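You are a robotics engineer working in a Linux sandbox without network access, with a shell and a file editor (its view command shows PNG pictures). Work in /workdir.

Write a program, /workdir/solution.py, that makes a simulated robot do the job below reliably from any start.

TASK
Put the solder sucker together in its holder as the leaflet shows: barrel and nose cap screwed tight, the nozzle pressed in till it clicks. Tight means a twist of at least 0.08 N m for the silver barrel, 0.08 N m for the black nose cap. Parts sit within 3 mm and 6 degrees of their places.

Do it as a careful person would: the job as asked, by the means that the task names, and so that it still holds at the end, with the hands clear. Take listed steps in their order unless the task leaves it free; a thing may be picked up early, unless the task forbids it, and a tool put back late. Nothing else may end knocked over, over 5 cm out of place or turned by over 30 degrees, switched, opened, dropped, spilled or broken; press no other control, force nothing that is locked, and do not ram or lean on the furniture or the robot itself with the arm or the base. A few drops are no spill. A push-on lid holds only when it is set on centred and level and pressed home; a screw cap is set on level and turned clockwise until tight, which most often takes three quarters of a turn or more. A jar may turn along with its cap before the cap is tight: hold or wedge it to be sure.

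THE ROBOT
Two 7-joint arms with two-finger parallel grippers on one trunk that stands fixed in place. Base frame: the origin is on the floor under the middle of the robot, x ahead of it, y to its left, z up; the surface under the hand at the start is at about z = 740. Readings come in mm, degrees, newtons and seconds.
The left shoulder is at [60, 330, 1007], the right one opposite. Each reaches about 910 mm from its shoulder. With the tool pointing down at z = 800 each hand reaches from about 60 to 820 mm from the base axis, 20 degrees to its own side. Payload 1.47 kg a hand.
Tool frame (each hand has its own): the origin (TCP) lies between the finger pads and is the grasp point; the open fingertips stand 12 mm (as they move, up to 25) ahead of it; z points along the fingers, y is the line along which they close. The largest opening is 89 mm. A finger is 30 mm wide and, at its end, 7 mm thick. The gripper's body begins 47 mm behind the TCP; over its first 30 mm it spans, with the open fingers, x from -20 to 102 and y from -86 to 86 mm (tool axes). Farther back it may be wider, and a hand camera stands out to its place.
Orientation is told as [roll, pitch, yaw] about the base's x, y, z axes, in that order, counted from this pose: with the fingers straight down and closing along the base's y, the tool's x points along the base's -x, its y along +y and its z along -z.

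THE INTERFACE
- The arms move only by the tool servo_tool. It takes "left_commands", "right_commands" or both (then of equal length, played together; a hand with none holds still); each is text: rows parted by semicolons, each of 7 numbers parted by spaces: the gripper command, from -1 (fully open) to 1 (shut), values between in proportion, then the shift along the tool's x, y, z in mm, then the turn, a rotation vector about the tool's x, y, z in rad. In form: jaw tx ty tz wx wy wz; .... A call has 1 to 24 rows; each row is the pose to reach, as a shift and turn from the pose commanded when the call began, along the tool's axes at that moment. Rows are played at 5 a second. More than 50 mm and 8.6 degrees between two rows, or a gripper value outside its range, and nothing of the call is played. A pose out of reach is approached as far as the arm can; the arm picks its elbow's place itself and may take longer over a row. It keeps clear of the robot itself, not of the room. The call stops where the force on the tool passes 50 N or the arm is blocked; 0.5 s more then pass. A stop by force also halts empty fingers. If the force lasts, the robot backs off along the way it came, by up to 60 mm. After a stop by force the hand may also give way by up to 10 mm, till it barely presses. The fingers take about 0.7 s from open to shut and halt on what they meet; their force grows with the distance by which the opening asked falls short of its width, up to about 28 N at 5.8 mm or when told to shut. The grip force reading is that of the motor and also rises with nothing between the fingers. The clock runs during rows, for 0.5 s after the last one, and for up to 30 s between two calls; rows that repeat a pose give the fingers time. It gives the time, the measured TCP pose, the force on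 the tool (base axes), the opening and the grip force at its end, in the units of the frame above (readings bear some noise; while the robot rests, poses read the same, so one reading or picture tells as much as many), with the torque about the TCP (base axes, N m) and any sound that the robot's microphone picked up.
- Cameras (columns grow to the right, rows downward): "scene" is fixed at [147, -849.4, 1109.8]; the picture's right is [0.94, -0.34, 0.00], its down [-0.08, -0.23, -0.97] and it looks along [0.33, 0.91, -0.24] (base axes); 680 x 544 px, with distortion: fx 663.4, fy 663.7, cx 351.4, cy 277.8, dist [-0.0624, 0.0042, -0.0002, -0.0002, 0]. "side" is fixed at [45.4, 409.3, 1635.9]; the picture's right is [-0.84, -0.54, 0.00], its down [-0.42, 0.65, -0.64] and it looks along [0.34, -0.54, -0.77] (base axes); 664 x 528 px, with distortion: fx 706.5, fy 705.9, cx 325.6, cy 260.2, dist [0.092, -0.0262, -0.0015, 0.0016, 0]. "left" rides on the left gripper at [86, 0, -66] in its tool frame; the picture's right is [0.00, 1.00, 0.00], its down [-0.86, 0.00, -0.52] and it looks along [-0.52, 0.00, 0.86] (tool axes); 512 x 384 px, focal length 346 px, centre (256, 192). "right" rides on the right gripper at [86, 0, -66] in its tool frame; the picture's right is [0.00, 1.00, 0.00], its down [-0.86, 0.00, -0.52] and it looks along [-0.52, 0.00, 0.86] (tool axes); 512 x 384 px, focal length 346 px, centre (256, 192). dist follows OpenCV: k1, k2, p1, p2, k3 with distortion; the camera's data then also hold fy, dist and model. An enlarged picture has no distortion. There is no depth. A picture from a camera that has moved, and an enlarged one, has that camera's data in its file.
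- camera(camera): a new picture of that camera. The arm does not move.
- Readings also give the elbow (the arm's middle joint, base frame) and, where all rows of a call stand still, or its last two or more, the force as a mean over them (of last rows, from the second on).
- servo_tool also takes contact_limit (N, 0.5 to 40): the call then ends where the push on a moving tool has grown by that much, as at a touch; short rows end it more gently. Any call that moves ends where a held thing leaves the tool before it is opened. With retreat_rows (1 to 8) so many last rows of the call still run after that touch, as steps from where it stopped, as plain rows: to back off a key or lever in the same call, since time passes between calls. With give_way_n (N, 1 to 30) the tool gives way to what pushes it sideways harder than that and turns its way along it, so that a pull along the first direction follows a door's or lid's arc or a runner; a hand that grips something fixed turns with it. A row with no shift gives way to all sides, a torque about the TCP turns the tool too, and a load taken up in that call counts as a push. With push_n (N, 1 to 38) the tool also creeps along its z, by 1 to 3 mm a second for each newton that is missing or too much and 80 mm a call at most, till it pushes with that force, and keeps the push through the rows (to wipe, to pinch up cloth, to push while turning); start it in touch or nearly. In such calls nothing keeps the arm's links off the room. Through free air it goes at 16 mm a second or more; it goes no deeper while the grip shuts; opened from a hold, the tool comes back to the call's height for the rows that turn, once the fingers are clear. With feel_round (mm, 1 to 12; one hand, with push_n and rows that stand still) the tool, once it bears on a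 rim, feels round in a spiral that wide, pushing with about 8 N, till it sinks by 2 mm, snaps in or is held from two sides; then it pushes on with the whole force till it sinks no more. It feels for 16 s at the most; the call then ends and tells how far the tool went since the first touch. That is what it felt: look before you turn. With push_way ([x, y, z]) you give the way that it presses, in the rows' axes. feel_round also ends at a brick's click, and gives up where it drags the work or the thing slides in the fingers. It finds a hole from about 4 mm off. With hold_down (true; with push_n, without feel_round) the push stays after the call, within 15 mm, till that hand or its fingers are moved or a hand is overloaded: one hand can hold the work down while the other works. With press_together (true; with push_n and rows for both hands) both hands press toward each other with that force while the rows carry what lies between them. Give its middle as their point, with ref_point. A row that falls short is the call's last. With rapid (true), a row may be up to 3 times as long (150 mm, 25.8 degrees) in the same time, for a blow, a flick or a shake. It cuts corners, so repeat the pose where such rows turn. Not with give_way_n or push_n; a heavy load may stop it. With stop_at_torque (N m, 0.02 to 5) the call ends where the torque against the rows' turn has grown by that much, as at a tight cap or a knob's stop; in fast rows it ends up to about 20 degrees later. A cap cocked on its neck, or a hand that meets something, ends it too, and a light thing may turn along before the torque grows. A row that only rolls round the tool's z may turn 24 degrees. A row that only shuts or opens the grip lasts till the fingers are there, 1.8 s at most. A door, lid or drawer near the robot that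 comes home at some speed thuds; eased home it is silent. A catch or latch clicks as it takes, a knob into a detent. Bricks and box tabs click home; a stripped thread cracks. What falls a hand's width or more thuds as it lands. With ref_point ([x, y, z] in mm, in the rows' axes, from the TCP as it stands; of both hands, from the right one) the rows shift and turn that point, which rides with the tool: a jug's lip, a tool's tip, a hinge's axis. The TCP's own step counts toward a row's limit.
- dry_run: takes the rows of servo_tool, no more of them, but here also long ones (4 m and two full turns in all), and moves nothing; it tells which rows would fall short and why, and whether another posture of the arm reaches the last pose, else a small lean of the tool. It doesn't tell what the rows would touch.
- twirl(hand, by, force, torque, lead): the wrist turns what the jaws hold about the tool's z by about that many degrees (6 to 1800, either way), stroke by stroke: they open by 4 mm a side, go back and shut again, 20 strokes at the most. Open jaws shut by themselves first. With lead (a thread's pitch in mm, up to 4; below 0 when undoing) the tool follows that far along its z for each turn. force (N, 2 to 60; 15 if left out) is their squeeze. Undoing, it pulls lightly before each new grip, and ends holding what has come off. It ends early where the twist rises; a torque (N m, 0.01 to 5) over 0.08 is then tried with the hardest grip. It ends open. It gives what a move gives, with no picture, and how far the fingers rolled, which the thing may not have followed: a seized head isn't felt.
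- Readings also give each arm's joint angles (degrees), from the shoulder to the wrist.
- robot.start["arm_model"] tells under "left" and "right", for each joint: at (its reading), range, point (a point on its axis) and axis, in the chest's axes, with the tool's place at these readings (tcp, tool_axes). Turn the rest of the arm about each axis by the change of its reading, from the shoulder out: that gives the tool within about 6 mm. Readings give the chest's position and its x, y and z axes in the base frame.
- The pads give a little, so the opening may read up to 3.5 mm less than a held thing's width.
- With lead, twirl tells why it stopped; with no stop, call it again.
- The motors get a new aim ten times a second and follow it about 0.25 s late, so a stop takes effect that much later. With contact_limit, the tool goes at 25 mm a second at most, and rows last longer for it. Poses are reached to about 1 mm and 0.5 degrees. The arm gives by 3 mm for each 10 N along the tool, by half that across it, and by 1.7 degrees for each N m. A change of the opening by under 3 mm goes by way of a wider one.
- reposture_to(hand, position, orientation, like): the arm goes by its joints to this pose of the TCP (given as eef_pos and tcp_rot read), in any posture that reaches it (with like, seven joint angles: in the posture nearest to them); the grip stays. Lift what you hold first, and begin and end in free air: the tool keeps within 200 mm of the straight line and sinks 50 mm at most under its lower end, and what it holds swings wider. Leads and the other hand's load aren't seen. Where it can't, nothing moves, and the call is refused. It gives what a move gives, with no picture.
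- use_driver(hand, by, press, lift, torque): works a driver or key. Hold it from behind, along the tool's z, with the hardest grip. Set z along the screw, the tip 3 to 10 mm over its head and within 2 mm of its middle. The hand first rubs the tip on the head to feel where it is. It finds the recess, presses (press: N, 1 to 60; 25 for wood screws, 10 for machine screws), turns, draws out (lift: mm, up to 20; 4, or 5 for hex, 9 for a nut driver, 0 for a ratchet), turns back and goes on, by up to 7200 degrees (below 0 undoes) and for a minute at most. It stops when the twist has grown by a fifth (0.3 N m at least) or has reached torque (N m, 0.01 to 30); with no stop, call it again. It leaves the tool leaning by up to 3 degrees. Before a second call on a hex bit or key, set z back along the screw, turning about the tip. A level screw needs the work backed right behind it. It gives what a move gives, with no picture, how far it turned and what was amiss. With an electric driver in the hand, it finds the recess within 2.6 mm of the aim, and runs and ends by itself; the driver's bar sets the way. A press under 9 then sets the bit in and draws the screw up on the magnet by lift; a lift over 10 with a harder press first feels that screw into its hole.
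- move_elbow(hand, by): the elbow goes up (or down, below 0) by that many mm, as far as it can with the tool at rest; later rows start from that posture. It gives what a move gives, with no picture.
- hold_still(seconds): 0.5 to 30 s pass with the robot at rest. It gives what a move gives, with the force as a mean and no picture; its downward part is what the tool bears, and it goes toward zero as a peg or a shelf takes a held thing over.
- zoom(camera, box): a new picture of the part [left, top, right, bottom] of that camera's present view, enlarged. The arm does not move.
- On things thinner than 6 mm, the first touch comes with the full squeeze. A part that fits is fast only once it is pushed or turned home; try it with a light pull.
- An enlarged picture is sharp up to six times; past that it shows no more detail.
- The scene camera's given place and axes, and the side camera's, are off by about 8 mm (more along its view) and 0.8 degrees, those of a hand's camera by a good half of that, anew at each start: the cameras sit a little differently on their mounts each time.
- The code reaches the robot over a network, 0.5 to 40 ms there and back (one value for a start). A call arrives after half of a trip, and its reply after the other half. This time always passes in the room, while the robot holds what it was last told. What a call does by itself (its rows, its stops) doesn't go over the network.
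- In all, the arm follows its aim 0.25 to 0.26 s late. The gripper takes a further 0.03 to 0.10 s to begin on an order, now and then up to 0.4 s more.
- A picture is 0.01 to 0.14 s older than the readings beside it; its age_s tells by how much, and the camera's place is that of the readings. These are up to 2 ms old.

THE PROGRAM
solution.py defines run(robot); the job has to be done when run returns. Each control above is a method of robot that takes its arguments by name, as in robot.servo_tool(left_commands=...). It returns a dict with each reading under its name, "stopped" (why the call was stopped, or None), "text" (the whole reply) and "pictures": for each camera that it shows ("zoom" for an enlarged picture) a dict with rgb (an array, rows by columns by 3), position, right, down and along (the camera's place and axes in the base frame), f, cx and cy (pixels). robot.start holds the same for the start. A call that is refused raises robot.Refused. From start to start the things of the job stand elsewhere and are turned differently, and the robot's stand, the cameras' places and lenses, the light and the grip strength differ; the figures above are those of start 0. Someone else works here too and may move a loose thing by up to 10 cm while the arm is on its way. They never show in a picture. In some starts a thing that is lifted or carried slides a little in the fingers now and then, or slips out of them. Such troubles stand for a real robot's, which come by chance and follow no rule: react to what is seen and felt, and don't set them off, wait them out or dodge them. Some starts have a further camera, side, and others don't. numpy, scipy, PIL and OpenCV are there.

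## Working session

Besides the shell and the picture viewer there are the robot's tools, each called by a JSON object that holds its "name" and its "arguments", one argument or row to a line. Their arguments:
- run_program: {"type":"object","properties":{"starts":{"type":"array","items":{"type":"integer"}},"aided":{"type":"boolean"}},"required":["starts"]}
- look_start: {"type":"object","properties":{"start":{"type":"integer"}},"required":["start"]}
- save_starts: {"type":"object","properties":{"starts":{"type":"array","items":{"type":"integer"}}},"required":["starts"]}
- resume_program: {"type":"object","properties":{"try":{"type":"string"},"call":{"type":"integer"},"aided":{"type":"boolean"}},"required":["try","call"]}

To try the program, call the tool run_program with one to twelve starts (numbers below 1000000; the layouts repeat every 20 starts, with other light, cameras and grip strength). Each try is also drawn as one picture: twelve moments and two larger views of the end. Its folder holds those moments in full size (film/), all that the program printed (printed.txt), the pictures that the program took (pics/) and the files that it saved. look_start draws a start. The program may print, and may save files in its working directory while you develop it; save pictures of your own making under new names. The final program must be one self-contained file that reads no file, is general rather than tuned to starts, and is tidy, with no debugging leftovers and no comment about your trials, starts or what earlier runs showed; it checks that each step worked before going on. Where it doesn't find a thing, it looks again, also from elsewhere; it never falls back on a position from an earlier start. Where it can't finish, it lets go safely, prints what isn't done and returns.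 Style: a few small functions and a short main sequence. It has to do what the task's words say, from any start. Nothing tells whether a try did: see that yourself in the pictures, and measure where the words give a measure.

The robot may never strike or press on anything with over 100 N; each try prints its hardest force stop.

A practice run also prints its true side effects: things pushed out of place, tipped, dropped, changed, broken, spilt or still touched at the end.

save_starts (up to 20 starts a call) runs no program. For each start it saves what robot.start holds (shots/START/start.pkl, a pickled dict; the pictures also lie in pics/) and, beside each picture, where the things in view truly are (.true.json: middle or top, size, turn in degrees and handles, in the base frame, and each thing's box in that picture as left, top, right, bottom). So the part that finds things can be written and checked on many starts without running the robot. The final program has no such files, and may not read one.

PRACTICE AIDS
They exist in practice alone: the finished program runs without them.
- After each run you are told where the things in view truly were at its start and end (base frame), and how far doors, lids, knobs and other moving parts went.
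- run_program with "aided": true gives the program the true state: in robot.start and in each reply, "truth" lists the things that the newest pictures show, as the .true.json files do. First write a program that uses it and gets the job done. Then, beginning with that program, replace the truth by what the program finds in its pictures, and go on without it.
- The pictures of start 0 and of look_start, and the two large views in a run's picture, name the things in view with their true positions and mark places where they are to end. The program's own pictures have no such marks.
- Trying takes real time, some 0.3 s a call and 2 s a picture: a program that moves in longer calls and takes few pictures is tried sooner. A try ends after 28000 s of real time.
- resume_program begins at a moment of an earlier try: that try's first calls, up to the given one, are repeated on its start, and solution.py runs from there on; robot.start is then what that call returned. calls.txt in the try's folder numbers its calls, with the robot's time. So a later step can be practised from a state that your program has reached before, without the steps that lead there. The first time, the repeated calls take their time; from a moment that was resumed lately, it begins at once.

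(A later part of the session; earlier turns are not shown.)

{"name": "run_program", "arguments": {
  "starts": [0,2,7,9],
  "aided": true
}}

```text
start 0: the program ran to its end; ended at 1161 s after 676 calls; force stops 0; side effects: none; picture: runs/026_start0/film.png
truly, at the start (base frame, mm): blue sucker handle middle [377.0, 0.0, 789.0], turned -115.0 degrees; brass piston middle [416.0, 81.0, 783.0], turned -115.0 degrees; steel spring middle [564.0, 129.0, 760.0], turned -52.0 degrees; yellow filter middle [329.0, 5.0, 771.0], turned 112.0 degrees; silver barrel middle [546.0, 8.0, 777.0], turned -5.0 degrees; black nose cap middle [307.0, 70.0, 774.0], turned -177.0 degrees; white nozzle middle [274.0, 46.0, 774.0], turned -115.0 degrees; sucker parts block middle [347.0, 65.0, 753.0], turned -115.0 degrees; silver heat sink middle [445.0, -390.0, 750.0], turned -95.0 degrees; yellow taped transformer middle [325.0, -390.0, 754.0], turned -84.0 degrees; leaflet middle [759.0, -107.0, 873.0], turned -85.0 degrees; brown flat box left side middle [401.0, -476.0, 741.0], turned to 0.0 degrees (shut 90.0, open 0.0); brown flat box left back ear middle [493.0, -476.0, 741.0], turned to 0.0 degrees (shut 90.0, open 0.0); brown flat box left front ear middle [307.0, -476.0, 741.0], turned to -0.0 degrees (shut 90.0, open 0.0); brown flat box left lid wing middle [583.0, -486.0, 741.0], turned to 0.0 degrees (shut 90.0, open 0.0)
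truly, at the end (base frame, mm): blue sucker handle middle [433.0, -100.0, 792.0], turned -90.0 degrees; brass piston middle [435.0, -100.0, 814.0], turned -115.0 degrees; steel spring middle [564.0, 129.0, 760.0], turned -52.0 degrees; yellow filter middle [329.0, 5.0, 771.0], turned 112.0 degrees; silver barrel middle [524.0, -337.0, 750.0], turned 146.0 degrees; black nose cap middle [307.0, 70.0, 774.0], turned -177.0 degrees; white nozzle middle [274.0, 46.0, 774.0], turned -115.0 degrees; silver heat sink middle [445.0, -390.0, 750.0], turned -95.0 degrees; yellow taped transformer middle [325.0, -390.0, 754.0], turned -84.0 degrees; brown flat box left side middle [401.0, -476.0, 741.0], turned to 0.0 degrees (shut 90.0, open 0.0); brown flat box left back ear middle [493.0, -476.0, 741.0], turned to 0.0 degrees (shut 90.0, open 0.0); brown flat box left front ear middle [307.0, -476.0, 741.0], turned to -0.0 degrees (shut 90.0, open 0.0); brown flat box left lid wing middle [583.0, -486.0, 741.0], turned to 0.0 degrees (shut 90.0, open 0.0); brown flat box middle [402.0, -590.0, 741.0], turned -90.0 degrees; brown flat box back wall middle [493.0, -590.0, 741.0], turned to -0.0 degrees (shut 90.0, open 0.0); brown flat box front wall middle [310.0, -590.0, 741.0], turned to -0.0 degrees (shut 90.0, open 0.0)
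truly, parts that move: brown flat box left side turns from 90 (shut) to 0 (open) degrees: 0 at the start, 0 to 0 on the way, 0 at the end; brown flat box left back ear turns from 90 (shut) to 0 (open) degrees: 0 at the start, 0 to 0 on the way, 0 at the end; brown flat box left front ear turns from 90 (shut) to 0 (open) degrees: -0 at the start, -0 to -0 on the way, -0 at the end; brown flat box left lid wing turns from 90 (shut) to 0 (open) degrees: 0 at the start, 0 to 0 on the way, 0 at the end; brown flat box back wall turns from 90 (shut) to 0 (open) degrees: -0 at the start, -0 to -0 on the way, -0 at the end; brown flat box front wall turns from 90 (shut) to 0 (open) degrees: -0 at the start, -0 to -0 on the way, -0 at the end; brown flat box lid turns from 90 (shut) to 0 (open) degrees: -0 at the start, -0 to -0 on the way, -0 at the end; brown flat box lid flap turns from 90 (shut) to 0 (open) degrees: 0 at the start, 0 to 0 on the way, 0 at the end
A try at the barrel failed: sabotage
A try at the barrel failed: it found no way there; nothing moved
A try at the barrel failed: it found no way there; nothing moved
A try at the barrel failed: the fingers closed to 0.0 mm on the barrel
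A try at the barrel failed: the barrel was not found
A try at the barrel failed: the barrel was not found
Not put in: barrel, spring, filter, cap, nozzle; the barrel could not be put in

start 2: the program ran to its end; ended at 1078 s after 604 calls; force stops 0; side effects: none; picture: runs/026_start2/film.png
truly, at the start (base frame, mm): blue sucker handle middle [544.0, 71.0, 789.0], turned -89.0 degrees; brass piston middle [543.0, 161.0, 783.0], turned -89.0 degrees; steel spring middle [284.0, -37.0, 760.0], turned -157.0 degrees; yellow filter middle [429.0, 162.0, 771.0], turned -89.0 degrees; silver barrel middle [554.0, -55.0, 777.0], turned -115.0 degrees; black nose cap middle [474.0, 97.0, 774.0], turned -3.0 degrees; white nozzle middle [431.0, 66.0, 774.0], turned -89.0 degrees; silver heat sink middle [495.0, -340.0, 750.0], turned -95.0 degrees; yellow taped transformer middle [375.0, -340.0, 754.0], turned -84.0 degrees; brown flat box left side middle [451.0, -426.0, 741.0], turned to 0.0 degrees (shut 90.0, open 0.0); brown flat box left back ear middle [543.0, -426.0, 741.0], turned to 0.0 degrees (shut 90.0, open 0.0); brown flat box left front ear middle [357.0, -426.0, 741.0], turned to -0.0 degrees (shut 90.0, open 0.0); sucker parts block middle [488.0, 116.0, 753.0], turned -89.0 degrees; brown flat box left lid wing middle [633.0, -436.0, 741.0], turned to 0.0 degrees (shut 90.0, open 0.0); brown flat box middle [452.0, -540.0, 741.0], turned -90.0 degrees; brown flat box back wall middle [543.0, -540.0, 741.0], turned to -0.0 degrees (shut 90.0, open 0.0)
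truly, at the end (base frame, mm): blue sucker handle middle [483.0, -50.0, 792.0], turned -91.0 degrees; brass piston middle [340.0, -162.0, 746.0], turned 164.0 degrees; steel spring middle [284.0, -37.0, 760.0], turned -157.0 degrees; yellow filter middle [429.0, 162.0, 771.0], turned -89.0 degrees; silver barrel middle [554.0, -55.0, 777.0], turned -115.0 degrees; black nose cap middle [474.0, 97.0, 774.0], turned -4.0 degrees; white nozzle middle [431.0, 66.0, 774.0], turned -89.0 degrees; yellow taped transformer middle [375.0, -340.0, 754.0], turned -84.0 degrees; silver heat sink middle [495.0, -340.0, 750.0], turned -95.0 degrees; brown flat box left side middle [451.0, -426.0, 741.0], turned to 0.0 degrees (shut 90.0, open 0.0); brown flat box left front ear middle [357.0, -426.0, 741.0], turned to -0.0 degrees (shut 90.0, open 0.0); brown flat box left back ear middle [543.0, -426.0, 741.0], turned to 0.0 degrees (shut 90.0, open 0.0); brown flat box middle [452.0, -540.0, 741.0], turned -90.0 degrees; brown flat box front wall middle [360.0, -540.0, 741.0], turned to -0.0 degrees (shut 90.0, open 0.0); brown flat box wall top middle [334.0, -540.0, 741.0], turned to -0.0 degrees (shut 90.0, open 0.0); brown flat box back wall middle [543.0, -540.0, 741.0], turned to -0.0 degrees (shut 90.0, open 0.0)
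truly, parts that move: brown flat box left side turns from 90 (shut) to 0 (open) degrees: 0 at the start, 0 to 0 on the way, 0 at the end; brown flat box left back ear turns from 90 (shut) to 0 (open) degrees: 0 at the start, 0 to 0 on the way, 0 at the end; brown flat box left front ear turns from 90 (shut) to 0 (open) degrees: -0 at the start, -0 to -0 on the way, -0 at the end; brown flat box left lid wing turns from 90 (shut) to 0 (open) degrees: 0 at the start, 0 to 0 on the way, 0 at the end; brown flat box back wall turns from 90 (shut) to 0 (open) degrees: -0 at the start, -0 to -0 on the way, -0 at the end; brown flat box front wall turns from 90 (shut) to 0 (open) degrees: -0 at the start, -0 to -0 on the way, -0 at the end; brown flat box wall top turns from 90 (shut) to 0 (open) degrees: -0 at the start, -0 to -0 on the way, -0 at the end; brown flat box inner wall turns from 90 (shut) to 0 (open) degrees: 0 at the start, 0 to 0 on the way, 0 at the end
A try at the piston failed: sabotage
A try at the piston failed: it found no way there; nothing moved
A try at the piston failed: it found no way there; nothing moved
A try at the piston failed: it found no way there; nothing moved
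A try at the piston failed: it found no way there; nothing moved
A try at the piston failed: it found no way there; nothing moved
Not put in: piston, barrel, spring, filter, cap, nozzle; the piston could not be put in

start 7: the program ran to its end; ended at 1199 s after 662 calls; force stops 0; side effects: none; picture: runs/026_start7/film.png
truly, at the start (base frame, mm): blue sucker handle middle [600.0, -71.0, 789.0], turned -94.0 degrees; brass piston middle [608.0, 19.0, 783.0], turned -94.0 degrees; steel spring middle [612.0, -187.0, 760.0], turned -61.0 degrees; yellow filter middle [503.0, 5.0, 771.0], turned 161.0 degrees; silver barrel middle [355.0, -174.0, 777.0], turned 27.0 degrees; black nose cap middle [546.0, 19.0, 774.0], turned 74.0 degrees; white nozzle middle [488.0, -65.0, 774.0], turned -94.0 degrees; yellow taped transformer middle [375.0, -490.0, 754.0], turned -84.0 degrees; sucker parts block middle [549.0, -21.0, 753.0], turned -94.0 degrees; silver heat sink middle [495.0, -490.0, 750.0], turned -95.0 degrees; brown flat box left front ear middle [357.0, -576.0, 741.0], turned to -0.0 degrees (shut 90.0, open 0.0)
truly, at the end (base frame, mm): blue sucker handle middle [484.0, -200.0, 792.0], turned -90.0 degrees; brass piston middle [484.0, -200.0, 814.0], turned -95.0 degrees; steel spring middle [613.0, -157.0, 747.0], turned -50.0 degrees; yellow filter middle [503.0, 5.0, 771.0], turned 161.0 degrees; silver barrel middle [485.0, -200.0, 866.0], turned 27.0 degrees; black nose cap middle [546.0, 19.0, 774.0], turned 74.0 degrees; white nozzle middle [488.0, -65.0, 774.0], turned -94.0 degrees; yellow taped transformer middle [375.0, -490.0, 754.0], turned -84.0 degrees; silver heat sink middle [495.0, -490.0, 750.0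], turned -95.0 degrees; brown flat box left side middle [452.0, -576.0, 741.0], turned to 0.0 degrees (shut 90.0, open 0.0); brown flat box left front ear middle [357.0, -576.0, 741.0], turned to -0.0 degrees (shut 90.0, open 0.0); brown flat box left back ear middle [543.0, -576.0, 741.0], turned to 0.0 degrees (shut 90.0, open 0.0)
truly, parts that move: brown flat box left front ear turns from 90 (shut) to 0 (open) degrees: -0 at the start, -0 to -0 on the way, -0 at the end; brown flat box left side turns from 90 (shut) to 0 (open) degrees: 0 at the start, 0 to 0 on the way, 0 at the end; brown flat box left back ear turns from 90 (shut) to 0 (open) degrees: 0 at the start, 0 to 0 on the way, 0 at the end; brown flat box left lid wing turns from 90 (shut) to 0 (open) degrees: 0 at the start, 0 to 0 on the way, 0 at the end; brown flat box front wall turns from 90 (shut) to 0 (open) degrees: -0 at the start, -0 to -0 on the way, -0 at the end; brown flat box wall top turns from 90 (shut) to 0 (open) degrees: -0 at the start, -0 to -0 on the way, -0 at the end
A try at the spring failed: sabotage
A try at the spring failed: it found no way there; nothing moved
A try at the spring failed: it found no way there; nothing moved
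A try at the spring failed: it found no way there; nothing moved
A try at the spring failed: it found no way there; nothing moved
A try at the spring failed: it found no way there; nothing moved
Not put in: spring, filter, cap, nozzle; the spring could not be put in

start 9: the program ran to its end; ended at 1850 s after 1015 calls; force stops 0; side effects: none; picture: runs/026_start9/film.png
truly, at the start (base frame, mm): blue sucker handle middle [418.0, 108.0, 789.0], turned -97.0 degrees; brass piston middle [429.0, 198.0, 783.0], turned -97.0 degrees; steel spring middle [496.0, -53.0, 760.0], turned -1.0 degrees; yellow filter middle [371.0, 191.0, 771.0], turned 166.0 degrees; silver barrel middle [501.0, 145.0, 777.0], turned 6.0 degrees; black nose cap middle [348.0, 123.0, 774.0], turned 110.0 degrees; white nozzle middle [306.0, 119.0, 774.0], turned -97.0 degrees; sucker parts block middle [369.0, 160.0, 753.0], turned -97.0 degrees; yellow taped transformer middle [325.0, -290.0, 754.0], turned -84.0 degrees; silver heat sink middle [445.0, -290.0, 750.0], turned -95.0 degrees; leaflet middle [709.0, 45.0, 873.0], turned -89.0 degrees
truly, at the end (base frame, mm): blue sucker handle middle [434.0, 0.0, 792.0], turned -90.0 degrees; brass piston middle [435.0, 0.0, 814.0], turned -97.0 degrees; steel spring middle [435.0, 0.0, 872.0], turned -5.0 degrees; yellow filter middle [435.0, 0.0, 897.0], turned -60.0 degrees; silver barrel middle [435.0, 0.0, 866.0], turned 13.0 degrees; black nose cap middle [435.0, 0.0, 903.0], turned 106.0 degrees; white nozzle middle [583.0, -176.0, 746.0], turned 138.0 degrees; silver heat sink middle [445.0, -290.0, 750.0], turned -95.0 degrees; brown flat box left side middle [401.0, -376.0, 741.0], turned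 to 0.0 degrees (shut 90.0, open 0.0); brown flat box left back ear middle [492.0, -376.0, 741.0], turned to 0.0 degrees (shut 90.0, open 0.0); yellow taped transformer middle [325.0, -290.0, 754.0], turned -84.0 degrees; brown flat box left front ear middle [307.0, -376.0, 741.0], turned to -0.0 degrees (shut 90.0, open 0.0); brown flat box middle [401.0, -490.0, 741.0], turned -90.0 degrees; brown flat box back wall middle [493.0, -490.0, 741.0], turned to -0.0 degrees (shut 90.0, open 0.0); brown flat box left lid wing middle [582.0, -386.0, 741.0], turned to 0.0 degrees (shut 90.0, open 0.0); brown flat box front wall middle [310.0, -490.0, 741.0], turned to -0.0 degrees (shut 90.0, open 0.0)
truly, parts that move: brown flat box left side turns from 90 (shut) to 0 (open) degrees: 0 at the start, 0 to 0 on the way, 0 at the end; brown flat box left back ear turns from 90 (shut) to 0 (open) degrees: 0 at the start, 0 to 0 on the way, 0 at the end; brown flat box left front ear turns from 90 (shut) to 0 (open) degrees: -0 at the start, -0 to -0 on the way, -0 at the end; brown flat box back wall turns from 90 (shut) to 0 (open) degrees: -0 at the start, -0 to -0 on the way, -0 at the end; brown flat box left lid wing turns from 90 (shut) to 0 (open) degrees: 0 at the start, 0 to 0 on the way, 0 at the end; brown flat box front wall turns from 90 (shut) to 0 (open) degrees: -0 at the start, -0 to -0 on the way, -0 at the end; brown flat box lid turns from 90 (shut) to 0 (open) degrees: -0 at the start, -0 to -0 on the way, -0 at the end; brown flat box lid flap turns from 90 (shut) to 0 (open) degrees: 0 at the start, 0 to 0 on the way, 0 at the end
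A try at the filter failed: sabotage
A try at the nozzle failed: sabotage
A try at the nozzle failed: it found no way there; nothing moved
A try at the nozzle failed: the right hand did not get to [ 583. -199.  959.]: stopped in row 6 (right hand): the held thing left the tool; the commanded pose is now the measured one
A try at the nozzle failed: the nozzle was not found
A try at the nozzle failed: the nozzle was not found
A try at the nozzle failed: it found no way there; nothing moved
Not put in: nozzle; the nozzle could not be put in
```

```bash
cd /workdir; ls; ls dev; cat solution.py; wc -l dev/sol.py dev/sol_v5.py
```

```text
dev
pics
runs
shots
solution.py
start0
__pycache__
ba1.py
ba2.py
chk.py
core.py
f.py
hold.py
hooks.py
ik.py
ik2.py
ik3.py
ik4.py
ik5.py
ik6.py
lib.py
m.py
mont.py
plan.txt
prof.py
prof2.py
scene_a.jpg
scene_b.jpg
sol.py
sol_v1.py
sol_v2.py
sol_v3.py
sol_v4.py
sol_v5.py
t1.py
t10.py
t11.py
t12.py
t13.py
t14.py
t15.py
t16.py
t17.py
t18.py
t2.py
t3.py
t4.py
t5.py
t6.py
t7.py
t8.py
t9.py
truth.py
tune.py
v.jpg
v.png
v2.jpg
v2.png
vis.py
wrap.py
x_drop.py
x_slip.py
import sys,os; sys.path.insert(0,'/workdir/dev')
import hooks, sol, pickle, numpy as np
from sol import *
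PLAN=eval(open('/workdir/dev/plan.txt').read())
def lay(bench,name,rng,how):
    h=bench.worker; kind=PARTS[name]
    if how=='flip':
        home=h.taken_from; h.held=flipped(kind,h.held)
        giver=h; giver.park('watch'); sol.lies,old=(lambda p:False),sol.lies
        sol.hand_over(bench,name); sol.lies=old
        h=bench.worker; h.taken_from=home; sol.put_back(bench,name); return
    if how=='drop':
        goal=frame([*bench.stack[:2,3],h.pos[2]],h.pose[:3,:3]); d=(goal-h.pose)*rng.uniform(.3,.7)
        h.slide(h.pose+d*.5,hold=0); h.jaw=1-2*(kind.width+6)/89; h.held=None; h.slide(h.pose+d*.5); return
    best=None
    for _ in range(400):
        p=np.array([rng.uniform(380,600),rng.uniform(-230,120),TABLE])
        if h.reach(p)>600: continue
        room=min([np.linalg.norm((pl[:3,3]-p)[:2])-25 for _,pl in bench.things(name)]+[gap_to(BLOCK_PLAN,bench.block,p[None]).min()])
        if best is None or min(room,110)>best[0]: best=(min(room,110),p)
    yaw=h.side*rng.uniform(60,200); p=best[1]
    rot=attitude(yaw,62 if kind.height>20 else 64); z=kind.height*.5+62 if kind.height>20 else 44
    if name in('cap','filter'): h.held=h.held
    h.move(frame([*p[:2],1000],attitude(yaw))); h.move(frame([*p[:2],1000],rot))
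    h.near(frame(p+UP*(z-10)-rot[:,2]*(26+kind.height*.3),rot)); h.grip(kind.width+14); h.held=None; h.grip(kind.width+14)
    h.near(raised(h.pose,120)); h.near(frame(h.pos,attitude(yaw)))
def run(robot):
    start=int(os.getcwd().split('start')[-1]) if 'start' in os.getcwd() else None
    key=min(PLAN,key=lambda k:np.linalg.norm(np.subtract(__import__('truth').start(k%20)['left_eef_pos'],robot.start['left_eef_pos']))) if start not in PLAN else start
    todo=dict(PLAN[key]); rng=np.random.default_rng(key); ins=sol.insert
    def insert(bench,name):
        if name in todo:
            how=todo.pop(name); hooks.pr('  SABOTAGE',name,how); lay(bench,name,rng,how); raise Trouble('sabotage')
        ins(bench,name)
    sol.insert=insert
    hooks.run(robot)
  978 dev/sol.py
  876 dev/sol_v5.py
 1854 total
```

```bash
cd /workdir; sed -n 1,520p dev/sol.py
```

```text
"""Puts the solder sucker together in its holder.

Things are found by fitting their outlines to the hand cameras' pictures. One hand carries each part;
the other looks on from the side, so that part and opening are measured together before they are joined.
Lengths are in mm; a pose is a 4 x 4 matrix; a part's origin is the middle of its foot, with z up its axis.
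"""
from collections import namedtuple
from contextlib import suppress
from itertools import product

import cv2
import numpy as np
from scipy.optimize import least_squares
from scipy.spatial.transform import Rotation

UP = np.array([0., 0., 1.])
TABLE, BLOCK = 740., 766.
GRID_STEP = 1.5
GRID_X, GRID_Y = np.arange(200, 740, GRID_STEP), np.arange(-300, 300, GRID_STEP)
TOOL_DOWN = np.diag([-1., 1., -1.])
TIP = 26.
CAM_AT, CAM_DIP = np.array([86., 0., -66.]), 58.88
_C, _S = np.cos(np.radians(CAM_DIP)), np.sin(np.radians(CAM_DIP))
CAM_AXES = np.array([[0, 1, 0], [-_S, 0, -_C], [-_C, 0, _S]])
SCREWED, THREAD, TORQUE = ('barrel', 'cap'), 3., .15
RANDOM = np.random.default_rng(0)

# An upright prism with rounded corners: also a cylinder (hx = hy = 0), a cone (r_top) or a mere rim (z0 = z1).
Solid = namedtuple('Solid', 'z0 z1 r hx hy x y r_top', defaults=(0, 0, 0, 0, None))
# rests: heights at which its foot may stand. cue: the channel in which it stands out, by how much, from and to which
# height. width, depth: what the fingers take hold of. split: how far up from its foot a second hand may hold it.
# seat: its foot's height in the finished sucker.
Kind = namedtuple('Kind', 'solids height rests cue width depth split seat', defaults=(None,) * 6)
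HOLDER = Kind([Solid(0, 40, 1, 18.2, 20.5), Solid(0, 3.5, .5, 11.2, 43), Solid(40, 40, .5, 8.7, 11),
               Solid(5, 5, 4.4, y=34.2), Solid(5, 5, 4.4, y=-34.2)], 40, cue=(None, 1, 0, 40))
PARTS = {
    'handle': Kind([Solid(0, 42.5, 3, 4.8, 7.4), Solid(43, 79.6, 10.4), Solid(79.6, 87.7, 7.8),
                    Solid(87.7, 87.7, 3.4), Solid(58.6, 67.4, .5, 1.2, 3.1, -11.4)],
                   88, [TABLE + 5], ('yellow', -.4, 45, 85), width=21, depth=27, split=55, seat=0),
    'piston': Kind([Solid(1.2, 60.2, 2.4), Solid(60.2, 74.7, 7.45), Solid(68, 68, 7.5)],
                   76, [TABLE + 5], ('yellow', .25, 60, 76), width=15.2, depth=13, split=66, seat=28),
    'barrel': Kind([Solid(0, 75, 9.65), Solid(75, 75, 8.4)],
                   75, [TABLE, BLOCK], (None, 1, 0, 75), width=19, depth=26, split=44, seat=80),
    'spring': Kind([Solid(.5, 39.3, 6.5)],
                   40, [TABLE, BLOCK], ('wiry', .4, 0, 40), width=13.7, depth=12, split=24, seat=104),
    'filter': Kind([Solid(0, 10, 7.25)],
                   10, [BLOCK, TABLE], ('yellow', .25, 0, 10), width=14.9, depth=5.5, split=4, seat=144),
    'cap': Kind([Solid(0, 15.8, 12.15), Solid(15.8, 15.8, 3.6), Solid(0, 0, 10)],
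                16, [BLOCK, TABLE], ('light', -.4, 0, 16), width=24.3, depth=11, split=6, seat=147),
    'nozzle': Kind([Solid(0, 6, 2.6), Solid(6, 14.5, 5.9), Solid(14.5, 18.4, 5.9, r_top=3),
                    Solid(18.4, 27.6, 3, r_top=2), Solid(27.6, 27.6, 1)],
                   28, [BLOCK - 6], ('light', .2, 15, 22), width=12, depth=19, split=9.2, seat=157),
}
BLOCK_TOP = ([Solid(0, BLOCK - 1, 5000)], np.eye(4))
# The parts block, seen from the middle between its holes for nozzle and piston, and the bearing from one to the other.
BLOCK_PLAN, HOLES_BEARING = [Solid(-500, 500, 1, 79, 69, 1, 1.8)], np.radians(39.2)


class Trouble(Exception):
    """A step did not work."""


# ---------------------------------------------------------------- geometry

def spin(vec):
    return Rotation.from_rotvec(vec).as_matrix()


def turn_of(rot):
    return Rotation.from_matrix(rot).as_rotvec()


def frame(pos=(0, 0, 0), rot=np.eye(3)):
    pose = np.eye(4)
    pose[:3, :3], pose[:3, 3] = rot, pos
    return pose


def carry(pose, points):
    return points @ pose[:3, :3].T + pose[:3, 3]


def raised(pose, by):
    return frame(UP * by) @ pose


def attitude(yaw, pitch=0., roll=0.):
    return Rotation.from_euler('xyz', [roll, pitch, yaw], degrees=True).as_matrix() @ TOOL_DOWN


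def tipped(way, to):
    """The least rotation that takes one direction to another."""
    axis = np.cross(way, to)
    return spin(axis / (np.linalg.norm(axis) + 1e-12) * np.arctan2(np.linalg.norm(axis), way @ to))


def yaw_of(pose):
    return np.degrees(np.arctan2(pose[1, 0], pose[0, 0]))


def stands(pose):
    return bool(pose[2, 2] > .7)


def lies(pose):
    return bool(abs(pose[2, 2]) < .7)


def sunk(pose):
    """Whether a part has its foot in a hole of the block."""
    return stands(pose) and bool(TABLE + 2 < pose[2, 3] < BLOCK - 2)


def flipped(kind, pose):
    """The pose turned end for end."""
    return pose @ frame(UP * kind.height, np.diag([1., -1., -1.]))


def upright(kind):
    return [frame(UP * z) for z in kind.rests]


def fallen(kind):
    """The ways in which a part may come to rest on table or block: on its foot, or on its side."""
    headings = np.linspace(0, 2 * np.pi, 12 + kind.height // 3, endpoint=False)
    return [frame(UP * z) for z in (TABLE, BLOCK)] + [
        frame(UP * (z + kind.width / 2), spin(UP * heading) @ spin([0, -np.pi / 2, 0])) @ frame(-UP * kind.height / 2)
        for z in (TABLE, BLOCK) for heading in headings]


def gripper(gap):
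    """The gripper's solids in the tool's frame."""
    pair = [(-15, TIP, 14, 2.5, gap / 2 + 3.5), (-30, 17, 8, 3, gap / 2 + 10), (-50, -20, 18, 14, gap / 3 + 39)]
    return [Solid(z0, z1, 1, hx, hy, 0, y * side) for z0, z1, hx, hy, y in pair for side in (1, -1)] + [
        Solid(-80, -44, 10, 18, 42), Solid(-220, -80, 44), Solid(-120, -78, 1, 15, 15, -44),
        Solid(-100, -62, 1, 20, 24, 92), Solid(-140, -85, 1, 25, 8, 60)]


def gap_to(solids, pose, points):
    """How far the points lie outside the solids."""
    x, y, z = np.moveaxis((points - pose[:3, 3]) @ pose[:3, :3], -1, 0)
    gap = np.full(x.shape, np.inf)
    for s in solids:
        if s.z1 > s.z0:
            r = s.r if s.r_top is None else np.interp(z, (s.z0, s.z1), (s.r, s.r_top))
            aside = np.hypot(np.maximum(abs(x - s.x) - s.hx, 0), np.maximum(abs(y - s.y) - s.hy, 0)) - r
            gap = np.minimum(gap, np.maximum(aside, np.maximum(s.z0 - z, z - s.z1)))
    return gap


def ring(solid, angles, z, r):
    c, s = np.cos(angles), np.sin(angles)
    return np.c_[solid.x + np.sign(c) * solid.hx + r * c, solid.y + np.sign(s) * solid.hy + r * s, np.full(len(c), z)]


def circle(r, z=0., count=36):
    return ring(Solid(0, 0, 0), np.arange(count) * 2 * np.pi / count, z, r)


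def outline(solids, pose, eye, spacing, blockers=()):
    """Points on those edges of the solids that show from the eye, and the edges' directions, in their own frame."""
    x, y, _ = (eye - pose[:3, 3]) @ pose[:3, :3]
    angles = np.arctan2(y, x) + np.linspace(-np.pi / 2, 1.5 * np.pi, 73)
    points, ways = [], []
    for s in solids:
        low, high = ring(s, angles, s.z0, s.r), ring(s, angles, s.z1, s.r_top or s.r)
        for line in [high] if s.z0 == s.z1 else [high, low, np.array([low[0], high[0]]), np.array([low[36], high[36]])]:
            steps = np.diff(line, axis=0)
            run = np.r_[0, np.cumsum(np.linalg.norm(steps, axis=1))]
            count = int(run[-1] / spacing) + 1
            at = (np.arange(count) + .5) * run[-1] / count
            k = np.searchsorted(run, at) - 1
            ways.append(steps[k] / np.diff(run)[k, None])
            points.append(line[k] + ways[-1] * (at - run[k])[:, None])
    points, ways = np.vstack(points), np.vstack(ways)
    world = carry(pose, points)
    sight = (eye - world) / np.linalg.norm(eye - world, axis=1, keepdims=True)
    rays = world[:, None] + sight[:, None] * np.r_[np.arange(.8, 6), np.arange(7, 30, 2), np.arange(30, 90, 5)][:, None]
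    seen = gap_to(solids, pose, rays).min(1) > -.25
    for other, place in blockers:
        seen &= gap_to(other, place, rays).min(1) > .1
    return points[seen], ways[seen]


# ---------------------------------------------------------------- pictures

class View:
    """A hand camera's picture and where it was taken from."""

    def __init__(self, pic, hand):
        self.rgb, self.f, self.centre = pic['rgb'], pic['f'], np.array([pic['cx'], pic['cy']]) - .5
        self.tool = frame(hand.pos, np.array([pic['right'], pic['down'], pic['along']]).T @ CAM_AXES)
        self.hand, self.fields, self.earlier = hand.name, {}, None
        self.set_mount(hand.mount)

    def set_mount(self, mount):
        self.pos = carry(self.tool, CAM_AT + mount[:3])
        lens = np.array([[self.f, 0, self.centre[0]], [0, self.f, self.centre[1]], [0, 0, 1]])
        lens = lens @ spin(mount[3:]) @ CAM_AXES @ self.tool[:3, :3].T
        self.matrix = np.c_[lens, -lens @ self.pos]

    def project(self, points):
        p = carry(self.matrix, points)
        return p[..., :2] / np.maximum(p[..., 2:], 1)

    def shows(self, pixels):
        return ((pixels > 2) & (pixels < np.array(self.rgb.shape[1::-1]) - 3)).all(-1)

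    def channel(self, name, scale=1., way=None):
        """The picture's 'colour', or how 'new', 'wiry' (along a way, in degrees), 'light' or 'yellow' it is."""
        rgb = self.rgb.astype(np.float32)
        if name == 'colour':
            return np.sqrt(rgb + 4)
        if name == 'new':
            marks = circle(200, BLOCK, 4) + [450, 0, 0]
            warp = cv2.getPerspectiveTransform(*(np.float32(view.project(marks)) for view in (self.earlier, self)))
            old = cv2.warpPerspective(self.earlier.channel('colour'), warp, rgb.shape[1::-1], borderMode=cv2.BORDER_REPLICATE)
            return abs(cv2.GaussianBlur(self.channel('colour') - old, (0, 0), 1.5)).max(2)
        if name == 'wiry':
            grey = cv2.GaussianBlur(np.sqrt(rgb.mean(2) + 4), (0, 0), max(.15 * scale, .6))
            v, u = np.mgrid[-20:21, -20:21] if scale < 8 else np.mgrid[-50:51, -50:51]
            span = np.hypot(u, v) < 1.8 * scale
            if way is not None:
                span = (np.hypot(u, v) < 2.1 * scale) & (abs(u * np.sin(np.radians(way)) - v * np.cos(np.radians(way))) < .7)
            closed, opened = (cv2.morphologyEx(grey, op, np.uint8(span)) for op in (cv2.MORPH_CLOSE, cv2.MORPH_OPEN))
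            return np.sqrt(np.maximum(closed - opened, 0) + .1)
        blue = np.log(rgb[..., 2] + 10)
        return blue if name == 'light' else np.log(rgb[..., 1] + 10) - blue

    def sample(self, name, points):
        """A channel's values at a table of points."""
        return cv2.remap(self.channel(name), self.project(np.array(points)).astype(np.float32), None, cv2.INTER_LINEAR)

    def spots(self, name, point):
        """How much a spot of a part's size stands out, with the point shifted to each place of the grid; NaN if unseen."""
        if name not in self.fields:
            self.fields[name] = np.ones(self.rgb.shape[:2], np.float32)
            if name:
                scale = .9 * self.f / (self.pos[2] - TABLE)
                image = self.channel(name, scale)
                self.fields[name] = cv2.GaussianBlur(image, (0, 0), 2 * scale) - cv2.GaussianBlur(image, (0, 0), 14 * scale)
        cells = np.c_[[0, GRID_STEP, 0, 0], [GRID_STEP, 0, 0, 0], [*(point + [GRID_X[0], GRID_Y[0], 0]), 1]]
        return cv2.warpPerspective(self.fields[name], self.matrix @ cells, (len(GRID_Y), len(GRID_X)),
                                   flags=cv2.INTER_LINEAR | cv2.WARP_INVERSE_MAP, borderValue=np.nan)

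    def edges(self, name, scale, blur, way):
        """Each pixel's edge direction, as a doubled angle, scaled by how much that edge stands out."""
        blur = 1.3 ** max(round(np.log(blur * scale) / np.log(1.3)), 0)
        if (name, blur, way) not in self.fields:
            soft = cv2.GaussianBlur(self.channel(name, scale, way), (0, 0), blur)
            xx = xy = yy = 0
            for layer in cv2.split(soft):
                gx, gy = cv2.Sobel(layer, -1, 1, 0), cv2.Sobel(layer, -1, 0, 1)
                xx, xy, yy = xx + gx * gx, xy + gx * gy, yy + gy * gy
            power = xx + yy
            usual = .45 * power + 2 * cv2.GaussianBlur(power, (0, 0), 2.5 * blur) + 6 * np.median(power[::4, ::4])
            self.fields[name, blur, way] = np.dstack([yy - xx, -2 * xy]) / (usual[..., None] + 1e-6)
        return self.fields[name, blur, way]

    def match(self, kind, probes, pose, trials, blur):
        """The picture's summed agreement with the probes for each trial near the pose, and the probes' weight."""
        points, ways = probes
        if not len(points):
            return np.zeros(len(trials)), 0
        pixels = self.project(carry(pose, points))
        du, dv = (self.project(carry(pose, points + ways * .1)) - pixels).T
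        scale = self.f / np.linalg.norm(pose[:3, 3] - self.pos)
        weight = np.minimum(np.hypot(du, dv) * 15 / scale, 1) * self.shows(pixels)
        angle = 2 * np.arctan2(dv, du)
        rows = (self.matrix @ trials).transpose(1, 0, 2).astype(np.float32)
        u, v, w = rows @ np.c_[points, np.ones(len(points))].T.astype(np.float32)
        name, way = 'colour', None
        if kind is PARTS['spring']:
            du, dv = np.diff(self.project(carry(pose, np.outer([0, 1], UP))), axis=0)[0]
            name, way = 'wiry', round(np.degrees(np.arctan2(dv, du)) / 5) * 5 if np.hypot(du, dv) > max(.65 * scale, 3) else None
        field = self.edges(name, scale, blur, way)
        found = cv2.remap(field, u / w, v / w, cv2.INTER_LINEAR)
        wanted = (np.c_[np.cos(angle), np.sin(angle)] * weight[:, None]).astype(np.float32)
        return found.reshape(len(trials), -1) @ wanted.ravel(), weight.sum()


def refine(kind, pose, views, spread, blockers=(), pivot=0.):
    """How well (0 to about 0.5) the best pose near the given one fits the views, and that pose.

    spread: how far it may shift along (mm) and turn about (degrees) its own axes, at the pivot's height.
    """
    spread = np.r_[spread[:3], np.radians(spread[3:])]

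    def poses(samples):
        moved = np.tile(np.eye(4), (len(samples), 1, 1))
        moved[:, :3, :3] = spin(samples[:, 3:] * spread[3:])
        moved[:, :3, 3] = samples[:, :3] * spread[:3] + (UP - moved[:, :3, 2]) * pivot
        return pose @ moved

    mean, cover = np.zeros(6), np.eye(6)
    for blur, count, rounds in ((.8, 3000, 2), (.45, 800, 4), (.2, 400, 6)):
        near = poses(mean[None])[0]
        probes = [outline(kind.solids, near, view.pos, 1., blockers) for view in views]
        for _ in range(rounds):
            samples = np.vstack([mean, RANDOM.multivariate_normal(mean, cover, count)])
            trials = poses(samples)
            sums, weights = zip(*(view.match(kind, p, near, trials, blur) for view, p in zip(views, probes)))
            scores = sum(sums) / (sum(weights) + 20)
            best = samples[np.argsort(.002 * (samples ** 2).sum(1) - scores)[:30]]
            mean, cover = best[:10].mean(0), np.cov(best.T) * 1.3 + cover * .02
    return scores[0], poses(mean[None])[0]


def scan(kind, view, rest, new):
    """A view's vote for the thing being (newly) at each place of the grid, and whether it sees that place."""
    cue = 1.
    for name, need, low, high in [kind.cue] + [('new', .6, 0, kind.height)] * new:
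        along = [view.spots(name, carry(rest, UP * z)) for z in np.linspace(low, high, 5)]
        cue = cue * np.clip(np.mean(along, 0) / need, 0, 1)
    score, seen = np.zeros(cue.shape), np.isfinite(cue)
    for top, left in product(range(0, len(GRID_X), 40), range(0, len(GRID_Y), 40)):
        i, j = (np.argwhere(cue[top:top + 40, left:left + 40] > .25) + [top, left]).T
        if len(i):
            shifts = np.c_[GRID_X[i], GRID_Y[j], 0 * i]
            pose, trials = frame(shifts.mean(0)) @ rest, np.tile(rest, (len(shifts), 1, 1))
            trials[:, :3, 3] += shifts
            probes = outline(kind.solids, pose, view.pos, 3., [BLOCK_TOP] * sunk(rest))
            sums, weight = view.match(kind, probes, pose, trials, .7)
            score[i, j] = sums / (weight + 5) * cue[i, j]
    return score, seen


def search(kind, views, rests, slack=3., count=4, new=False):
    """The likeliest poses, each with its score, of a thing that rests in one of the given ways anywhere."""
    votes, voters = np.zeros((2, len(rests), len(GRID_X), len(GRID_Y)), np.float32)
    for view in views:
        for k, rest in enumerate(rests):
            score, seen = scan(kind, view, rest, new)
            wide = cv2.dilate(score, np.ones((2 * int(slack / GRID_STEP) + 1,) * 2))
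            votes[k] += np.sqrt(np.maximum(.9 * wide + .1 * score, 0)) * seen
            voters[k] += seen
        view.fields.clear()
    scores, found = (votes / (voters + .3)) ** 2, []
    for _ in range(count):
        k, i, j = np.unravel_index(scores.argmax(), scores.shape)
        found.append((scores[k, i, j], frame((GRID_X[i], GRID_Y[j], 0)) @ rests[k]))
        alike = np.array([rest[2, 3] == rests[k][2, 3] for rest in rests])
        scores[alike[:, None, None] & (np.hypot(GRID_X[:, None] - GRID_X[i], GRID_Y - GRID_Y[j]) < 15 + slack)] = 0
    return found


def bore_of_nozzle(view, near):
    """The pixel of the dark bore in the nozzle's white tip, or None."""
    grey = cv2.GaussianBlur(view.rgb.min(2).astype(np.float32), (0, 0), 1.2)
    tip = view.project(near + circle(1.5, 0, 12)) - view.project(near)
    rim = np.min([np.roll(grey, np.rint(-d[::-1]).astype(int), (0, 1)) for d in tip], 0)
    contrast = (rim - grey)[30:-30, 30:-30]
    if contrast.max() < 40:
        return None
    v, u = np.array(np.unravel_index(contrast.argmax(), contrast.shape)) + 30
    dark = grey[v - 30:v + 31, u - 30:u + 31] < (grey[v, u] + rim[v, u]) / 2
    labels = cv2.connectedComponents(dark.astype(np.uint8))[1]
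    return np.argwhere(labels == labels[30, 30]).mean(0)[::-1] + [u - 30, v - 30]


def face_button(pose, views):
    """The handle's pose, turned about its axis to where its black button shows; None if it doesn't."""
    angles = np.arange(120) * np.pi / 60
    total, voters = 0, .5
    for view in views:
        blue = view.rgb[..., 2].astype(np.float32) - view.rgb[..., 1]
        rings = np.array([carry(pose, ring(Solid(0, 0, 0), angles + np.pi, z, 10.4)) for z in (46, 48, 59, 62, 72, 75)])
        pixels = view.project(rings).astype(np.float32)
        below, level, above = cv2.remap(blue, pixels, None, cv2.INTER_LINEAR).reshape(3, 2, -1).mean(1)
        out, sight = rings[2] - carry(pose, UP * 59), view.pos - rings[2]
        seen = (out * sight).sum(1) > 1.5 * np.linalg.norm(sight, axis=1)
        total, voters = total + seen * np.clip(1 - level / np.maximum((below + above) / 2, 10), 0, 1), voters + seen
    dark = np.mean([np.roll(total / voters, k) for k in range(-7, 8)], 0)
    return pose @ frame(rot=spin(UP * angles[dark.argmax()])) if dark.max() > .3 else None


# ---------------------------------------------------------------- hands

class Hand:
    def __init__(self, robot, name, state):
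        self.robot, self.name, self.state = robot, name, state
        self.side = 1 if name == 'left' else -1
        self.mount, self.jaw, self.role = np.zeros(6), -1., None
        self.held = self.taken_from = None

    def read(self, key):
        return np.array(self.state[f'{self.name}_{key}'], float)

    @property
    def pos(self):
        return self.read('eef_pos')

    @property
    def pose(self):
        return frame(self.pos, attitude(*self.read('tcp_rot')[::-1]))

    @property
    def body(self):
        return gripper(float(self.read('finger_gap'))), self.pose

    @property
    def load(self):
        return self.pose @ self.held

    def holds(self, kind):
        return self.jaw > .9 and -4 < self.read('finger_gap') - kind.width < 2

    def reach(self, point):
        return np.hypot(point[0] - 60, point[1] - 330 * self.side)

    def least_yaw(self, point):
        """How far the wrist can turn inward over a point."""
        return -np.degrees(np.arctan2(330 - point[1] * self.side, point[0] - 60))

    def call(self, control, **arguments):
        """Uses one of the robot's controls; tells why it was stopped, if it was."""
        try:
            self.state.update(control(**arguments))
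        except self.robot.Refused as refusal:
            raise Trouble(str(refusal)) from refusal
        return self.state['stopped']

    def play(self, poses, **options):
        """One call through the poses."""
        steps = np.linalg.inv(self.pose) @ np.array(poses)
        rows = '; '.join(' '.join(f'{v:.5f}' for v in (self.jaw, *s[:3, 3], *turn_of(s[:3, :3]))) for s in steps)
        return self.call(self.robot.servo_tool, **{self.name + '_commands': rows}, **options)

    def split(self, pose):
        """A pose's yaw, counted as this wrist winds, and its lean."""
        _, _, z, w = Rotation.from_matrix(pose[:3, :3] @ TOOL_DOWN).as_quat()
        yaw = self.side * ((self.side * 2 * np.arctan2(z, w) + 1.2) % (2 * np.pi) - 1.2)
        return np.r_[yaw, turn_of(spin(-yaw * UP) @ pose[:3, :3] @ TOOL_DOWN)]

    def slide(self, goal, step=40., hold=2, **options):
        """Goes straight toward the goal; tells why it was stopped, if it was."""
        for _ in range(6):
            start, a, b = self.pos, self.split(self.pose), self.split(goal)
            count = int(max(np.linalg.norm(goal[:3, 3] - start) / step, np.linalg.norm(b - a) / .12)) + 1
            shares = np.minimum(np.arange(1, count + 1 + hold) / count, 1)[:24, None]
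            path = [frame(p, spin(w[0] * UP) @ spin(w[1:]) @ TOOL_DOWN)
                    for p, w in zip(start + (goal[:3, 3] - start) * shares, a + (b - a) * shares)]
            stopped = self.play(path, **options)
            if stopped or count <= 24:
                return stopped

    def move(self, goal, **options):
        """Goes to the goal through free air."""
        for _ in range(3):
            stopped = self.slide(goal, **options)
            left = np.linalg.inv(self.pose) @ goal
            if stopped:
                break
            if np.linalg.norm(left[:3, 3]) < 4 and np.linalg.norm(turn_of(left[:3, :3])) < .05:
                return
        raise Trouble(f'the {self.name} hand did not get to {goal[:3, 3].round()}: {stopped or "out of reach"}')

    def near(self, goal):
        """Goes as near to the goal as the arm reaches."""
        stopped = self.slide(goal)
        if stopped:
            raise Trouble(stopped)

    def nudge(self, shift):
        """A small step; gives the force on the tool after it."""
        stopped = self.play([frame(np.clip(shift, -10, 10)) @ self.pose] * 3)
        if stopped:
            raise Trouble(stopped)
        return self.read('mean force')

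    def settle(self, goal, within=.6):
        """Brings the fingertips to where the goal has them."""
        for _ in range(4):
            miss = carry(goal, UP * TIP) - carry(self.pose, UP * TIP)
            if np.linalg.norm(miss) > within and np.linalg.norm(self.nudge(miss * .8)) > 3:
                raise Trouble('the fingers have met something')

    def grip(self, gap):
        self.jaw = float(np.clip(1 - 2 * gap / 89, -1, 1))
        self.play([self.pose] * 4)
        return float(self.read('finger_gap'))

    def release(self, kind):
        """Takes the push off the part, opens and lifts the fingers clear of it."""
        for _ in range(6):
            push = self.nudge(np.zeros(3))[2]
            if push < 2:
                break
            self.nudge(UP * push / 3.3)
        self.grip(kind.width + 12)
        self.held = None
        self.move(raised(self.pose, 45), step=15)

    def park(self, role):
        """Goes up to its own side, into the posture for 'work' or to 'watch'."""
        pos, yaw, pitch, like = {'work': ([430, 360, 1100], 45, 0, [-100, 35, 120, 113, -25, 92, -115]),
                                 'watch': ([430, 450, 1100], 270, -30, [58, 8, -48, 114, 51, 63, 76])}[role]
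        goal = frame(np.array(pos) * [1, self.side, 1], attitude(yaw * self.side, pitch))
        if role == self.role and np.linalg.norm(goal - self.pose) < 5:
            return
        if self.role not in (None, role):
            self.park(self.role)
        if self.pos[2] < 1040:
            self.slide(raised(self.pose, 1060 - self.pos[2]))
        if self.role:
            self.slide(goal if role == self.role else frame(goal[:3, 3], self.pose[:3, :3]))
        if self.jaw > -1 and self.held is None:
            self.grip(89)
        turn = [0, pitch, (yaw * self.side + 180) % 360 - 180]
        self.call(self.robot.reposture_to, hand=self.name, position=goal[:3, 3].tolist(), orientation=turn, like=like)
        self.role = role

    def zoom(self, box):
        return self.robot.zoom(camera=self.name, box=[int(v) for v in box])['pictures']['zoom']

    def look(self, at, half):
        """An enlarged picture of what lies within half of a point."""
        c = spin(self.mount[3:]) @ CAM_AXES @ (carry(np.linalg.inv(self.pose), at) - CAM_AT - self.mount[:3])
        size = np.clip(half * 346 / c[2], 33, 192) * np.array([4 / 3, 1])
        middle = np.clip(c[:2] / c[2] * 346 + [256, 192], size, [512, 384] - size)
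```

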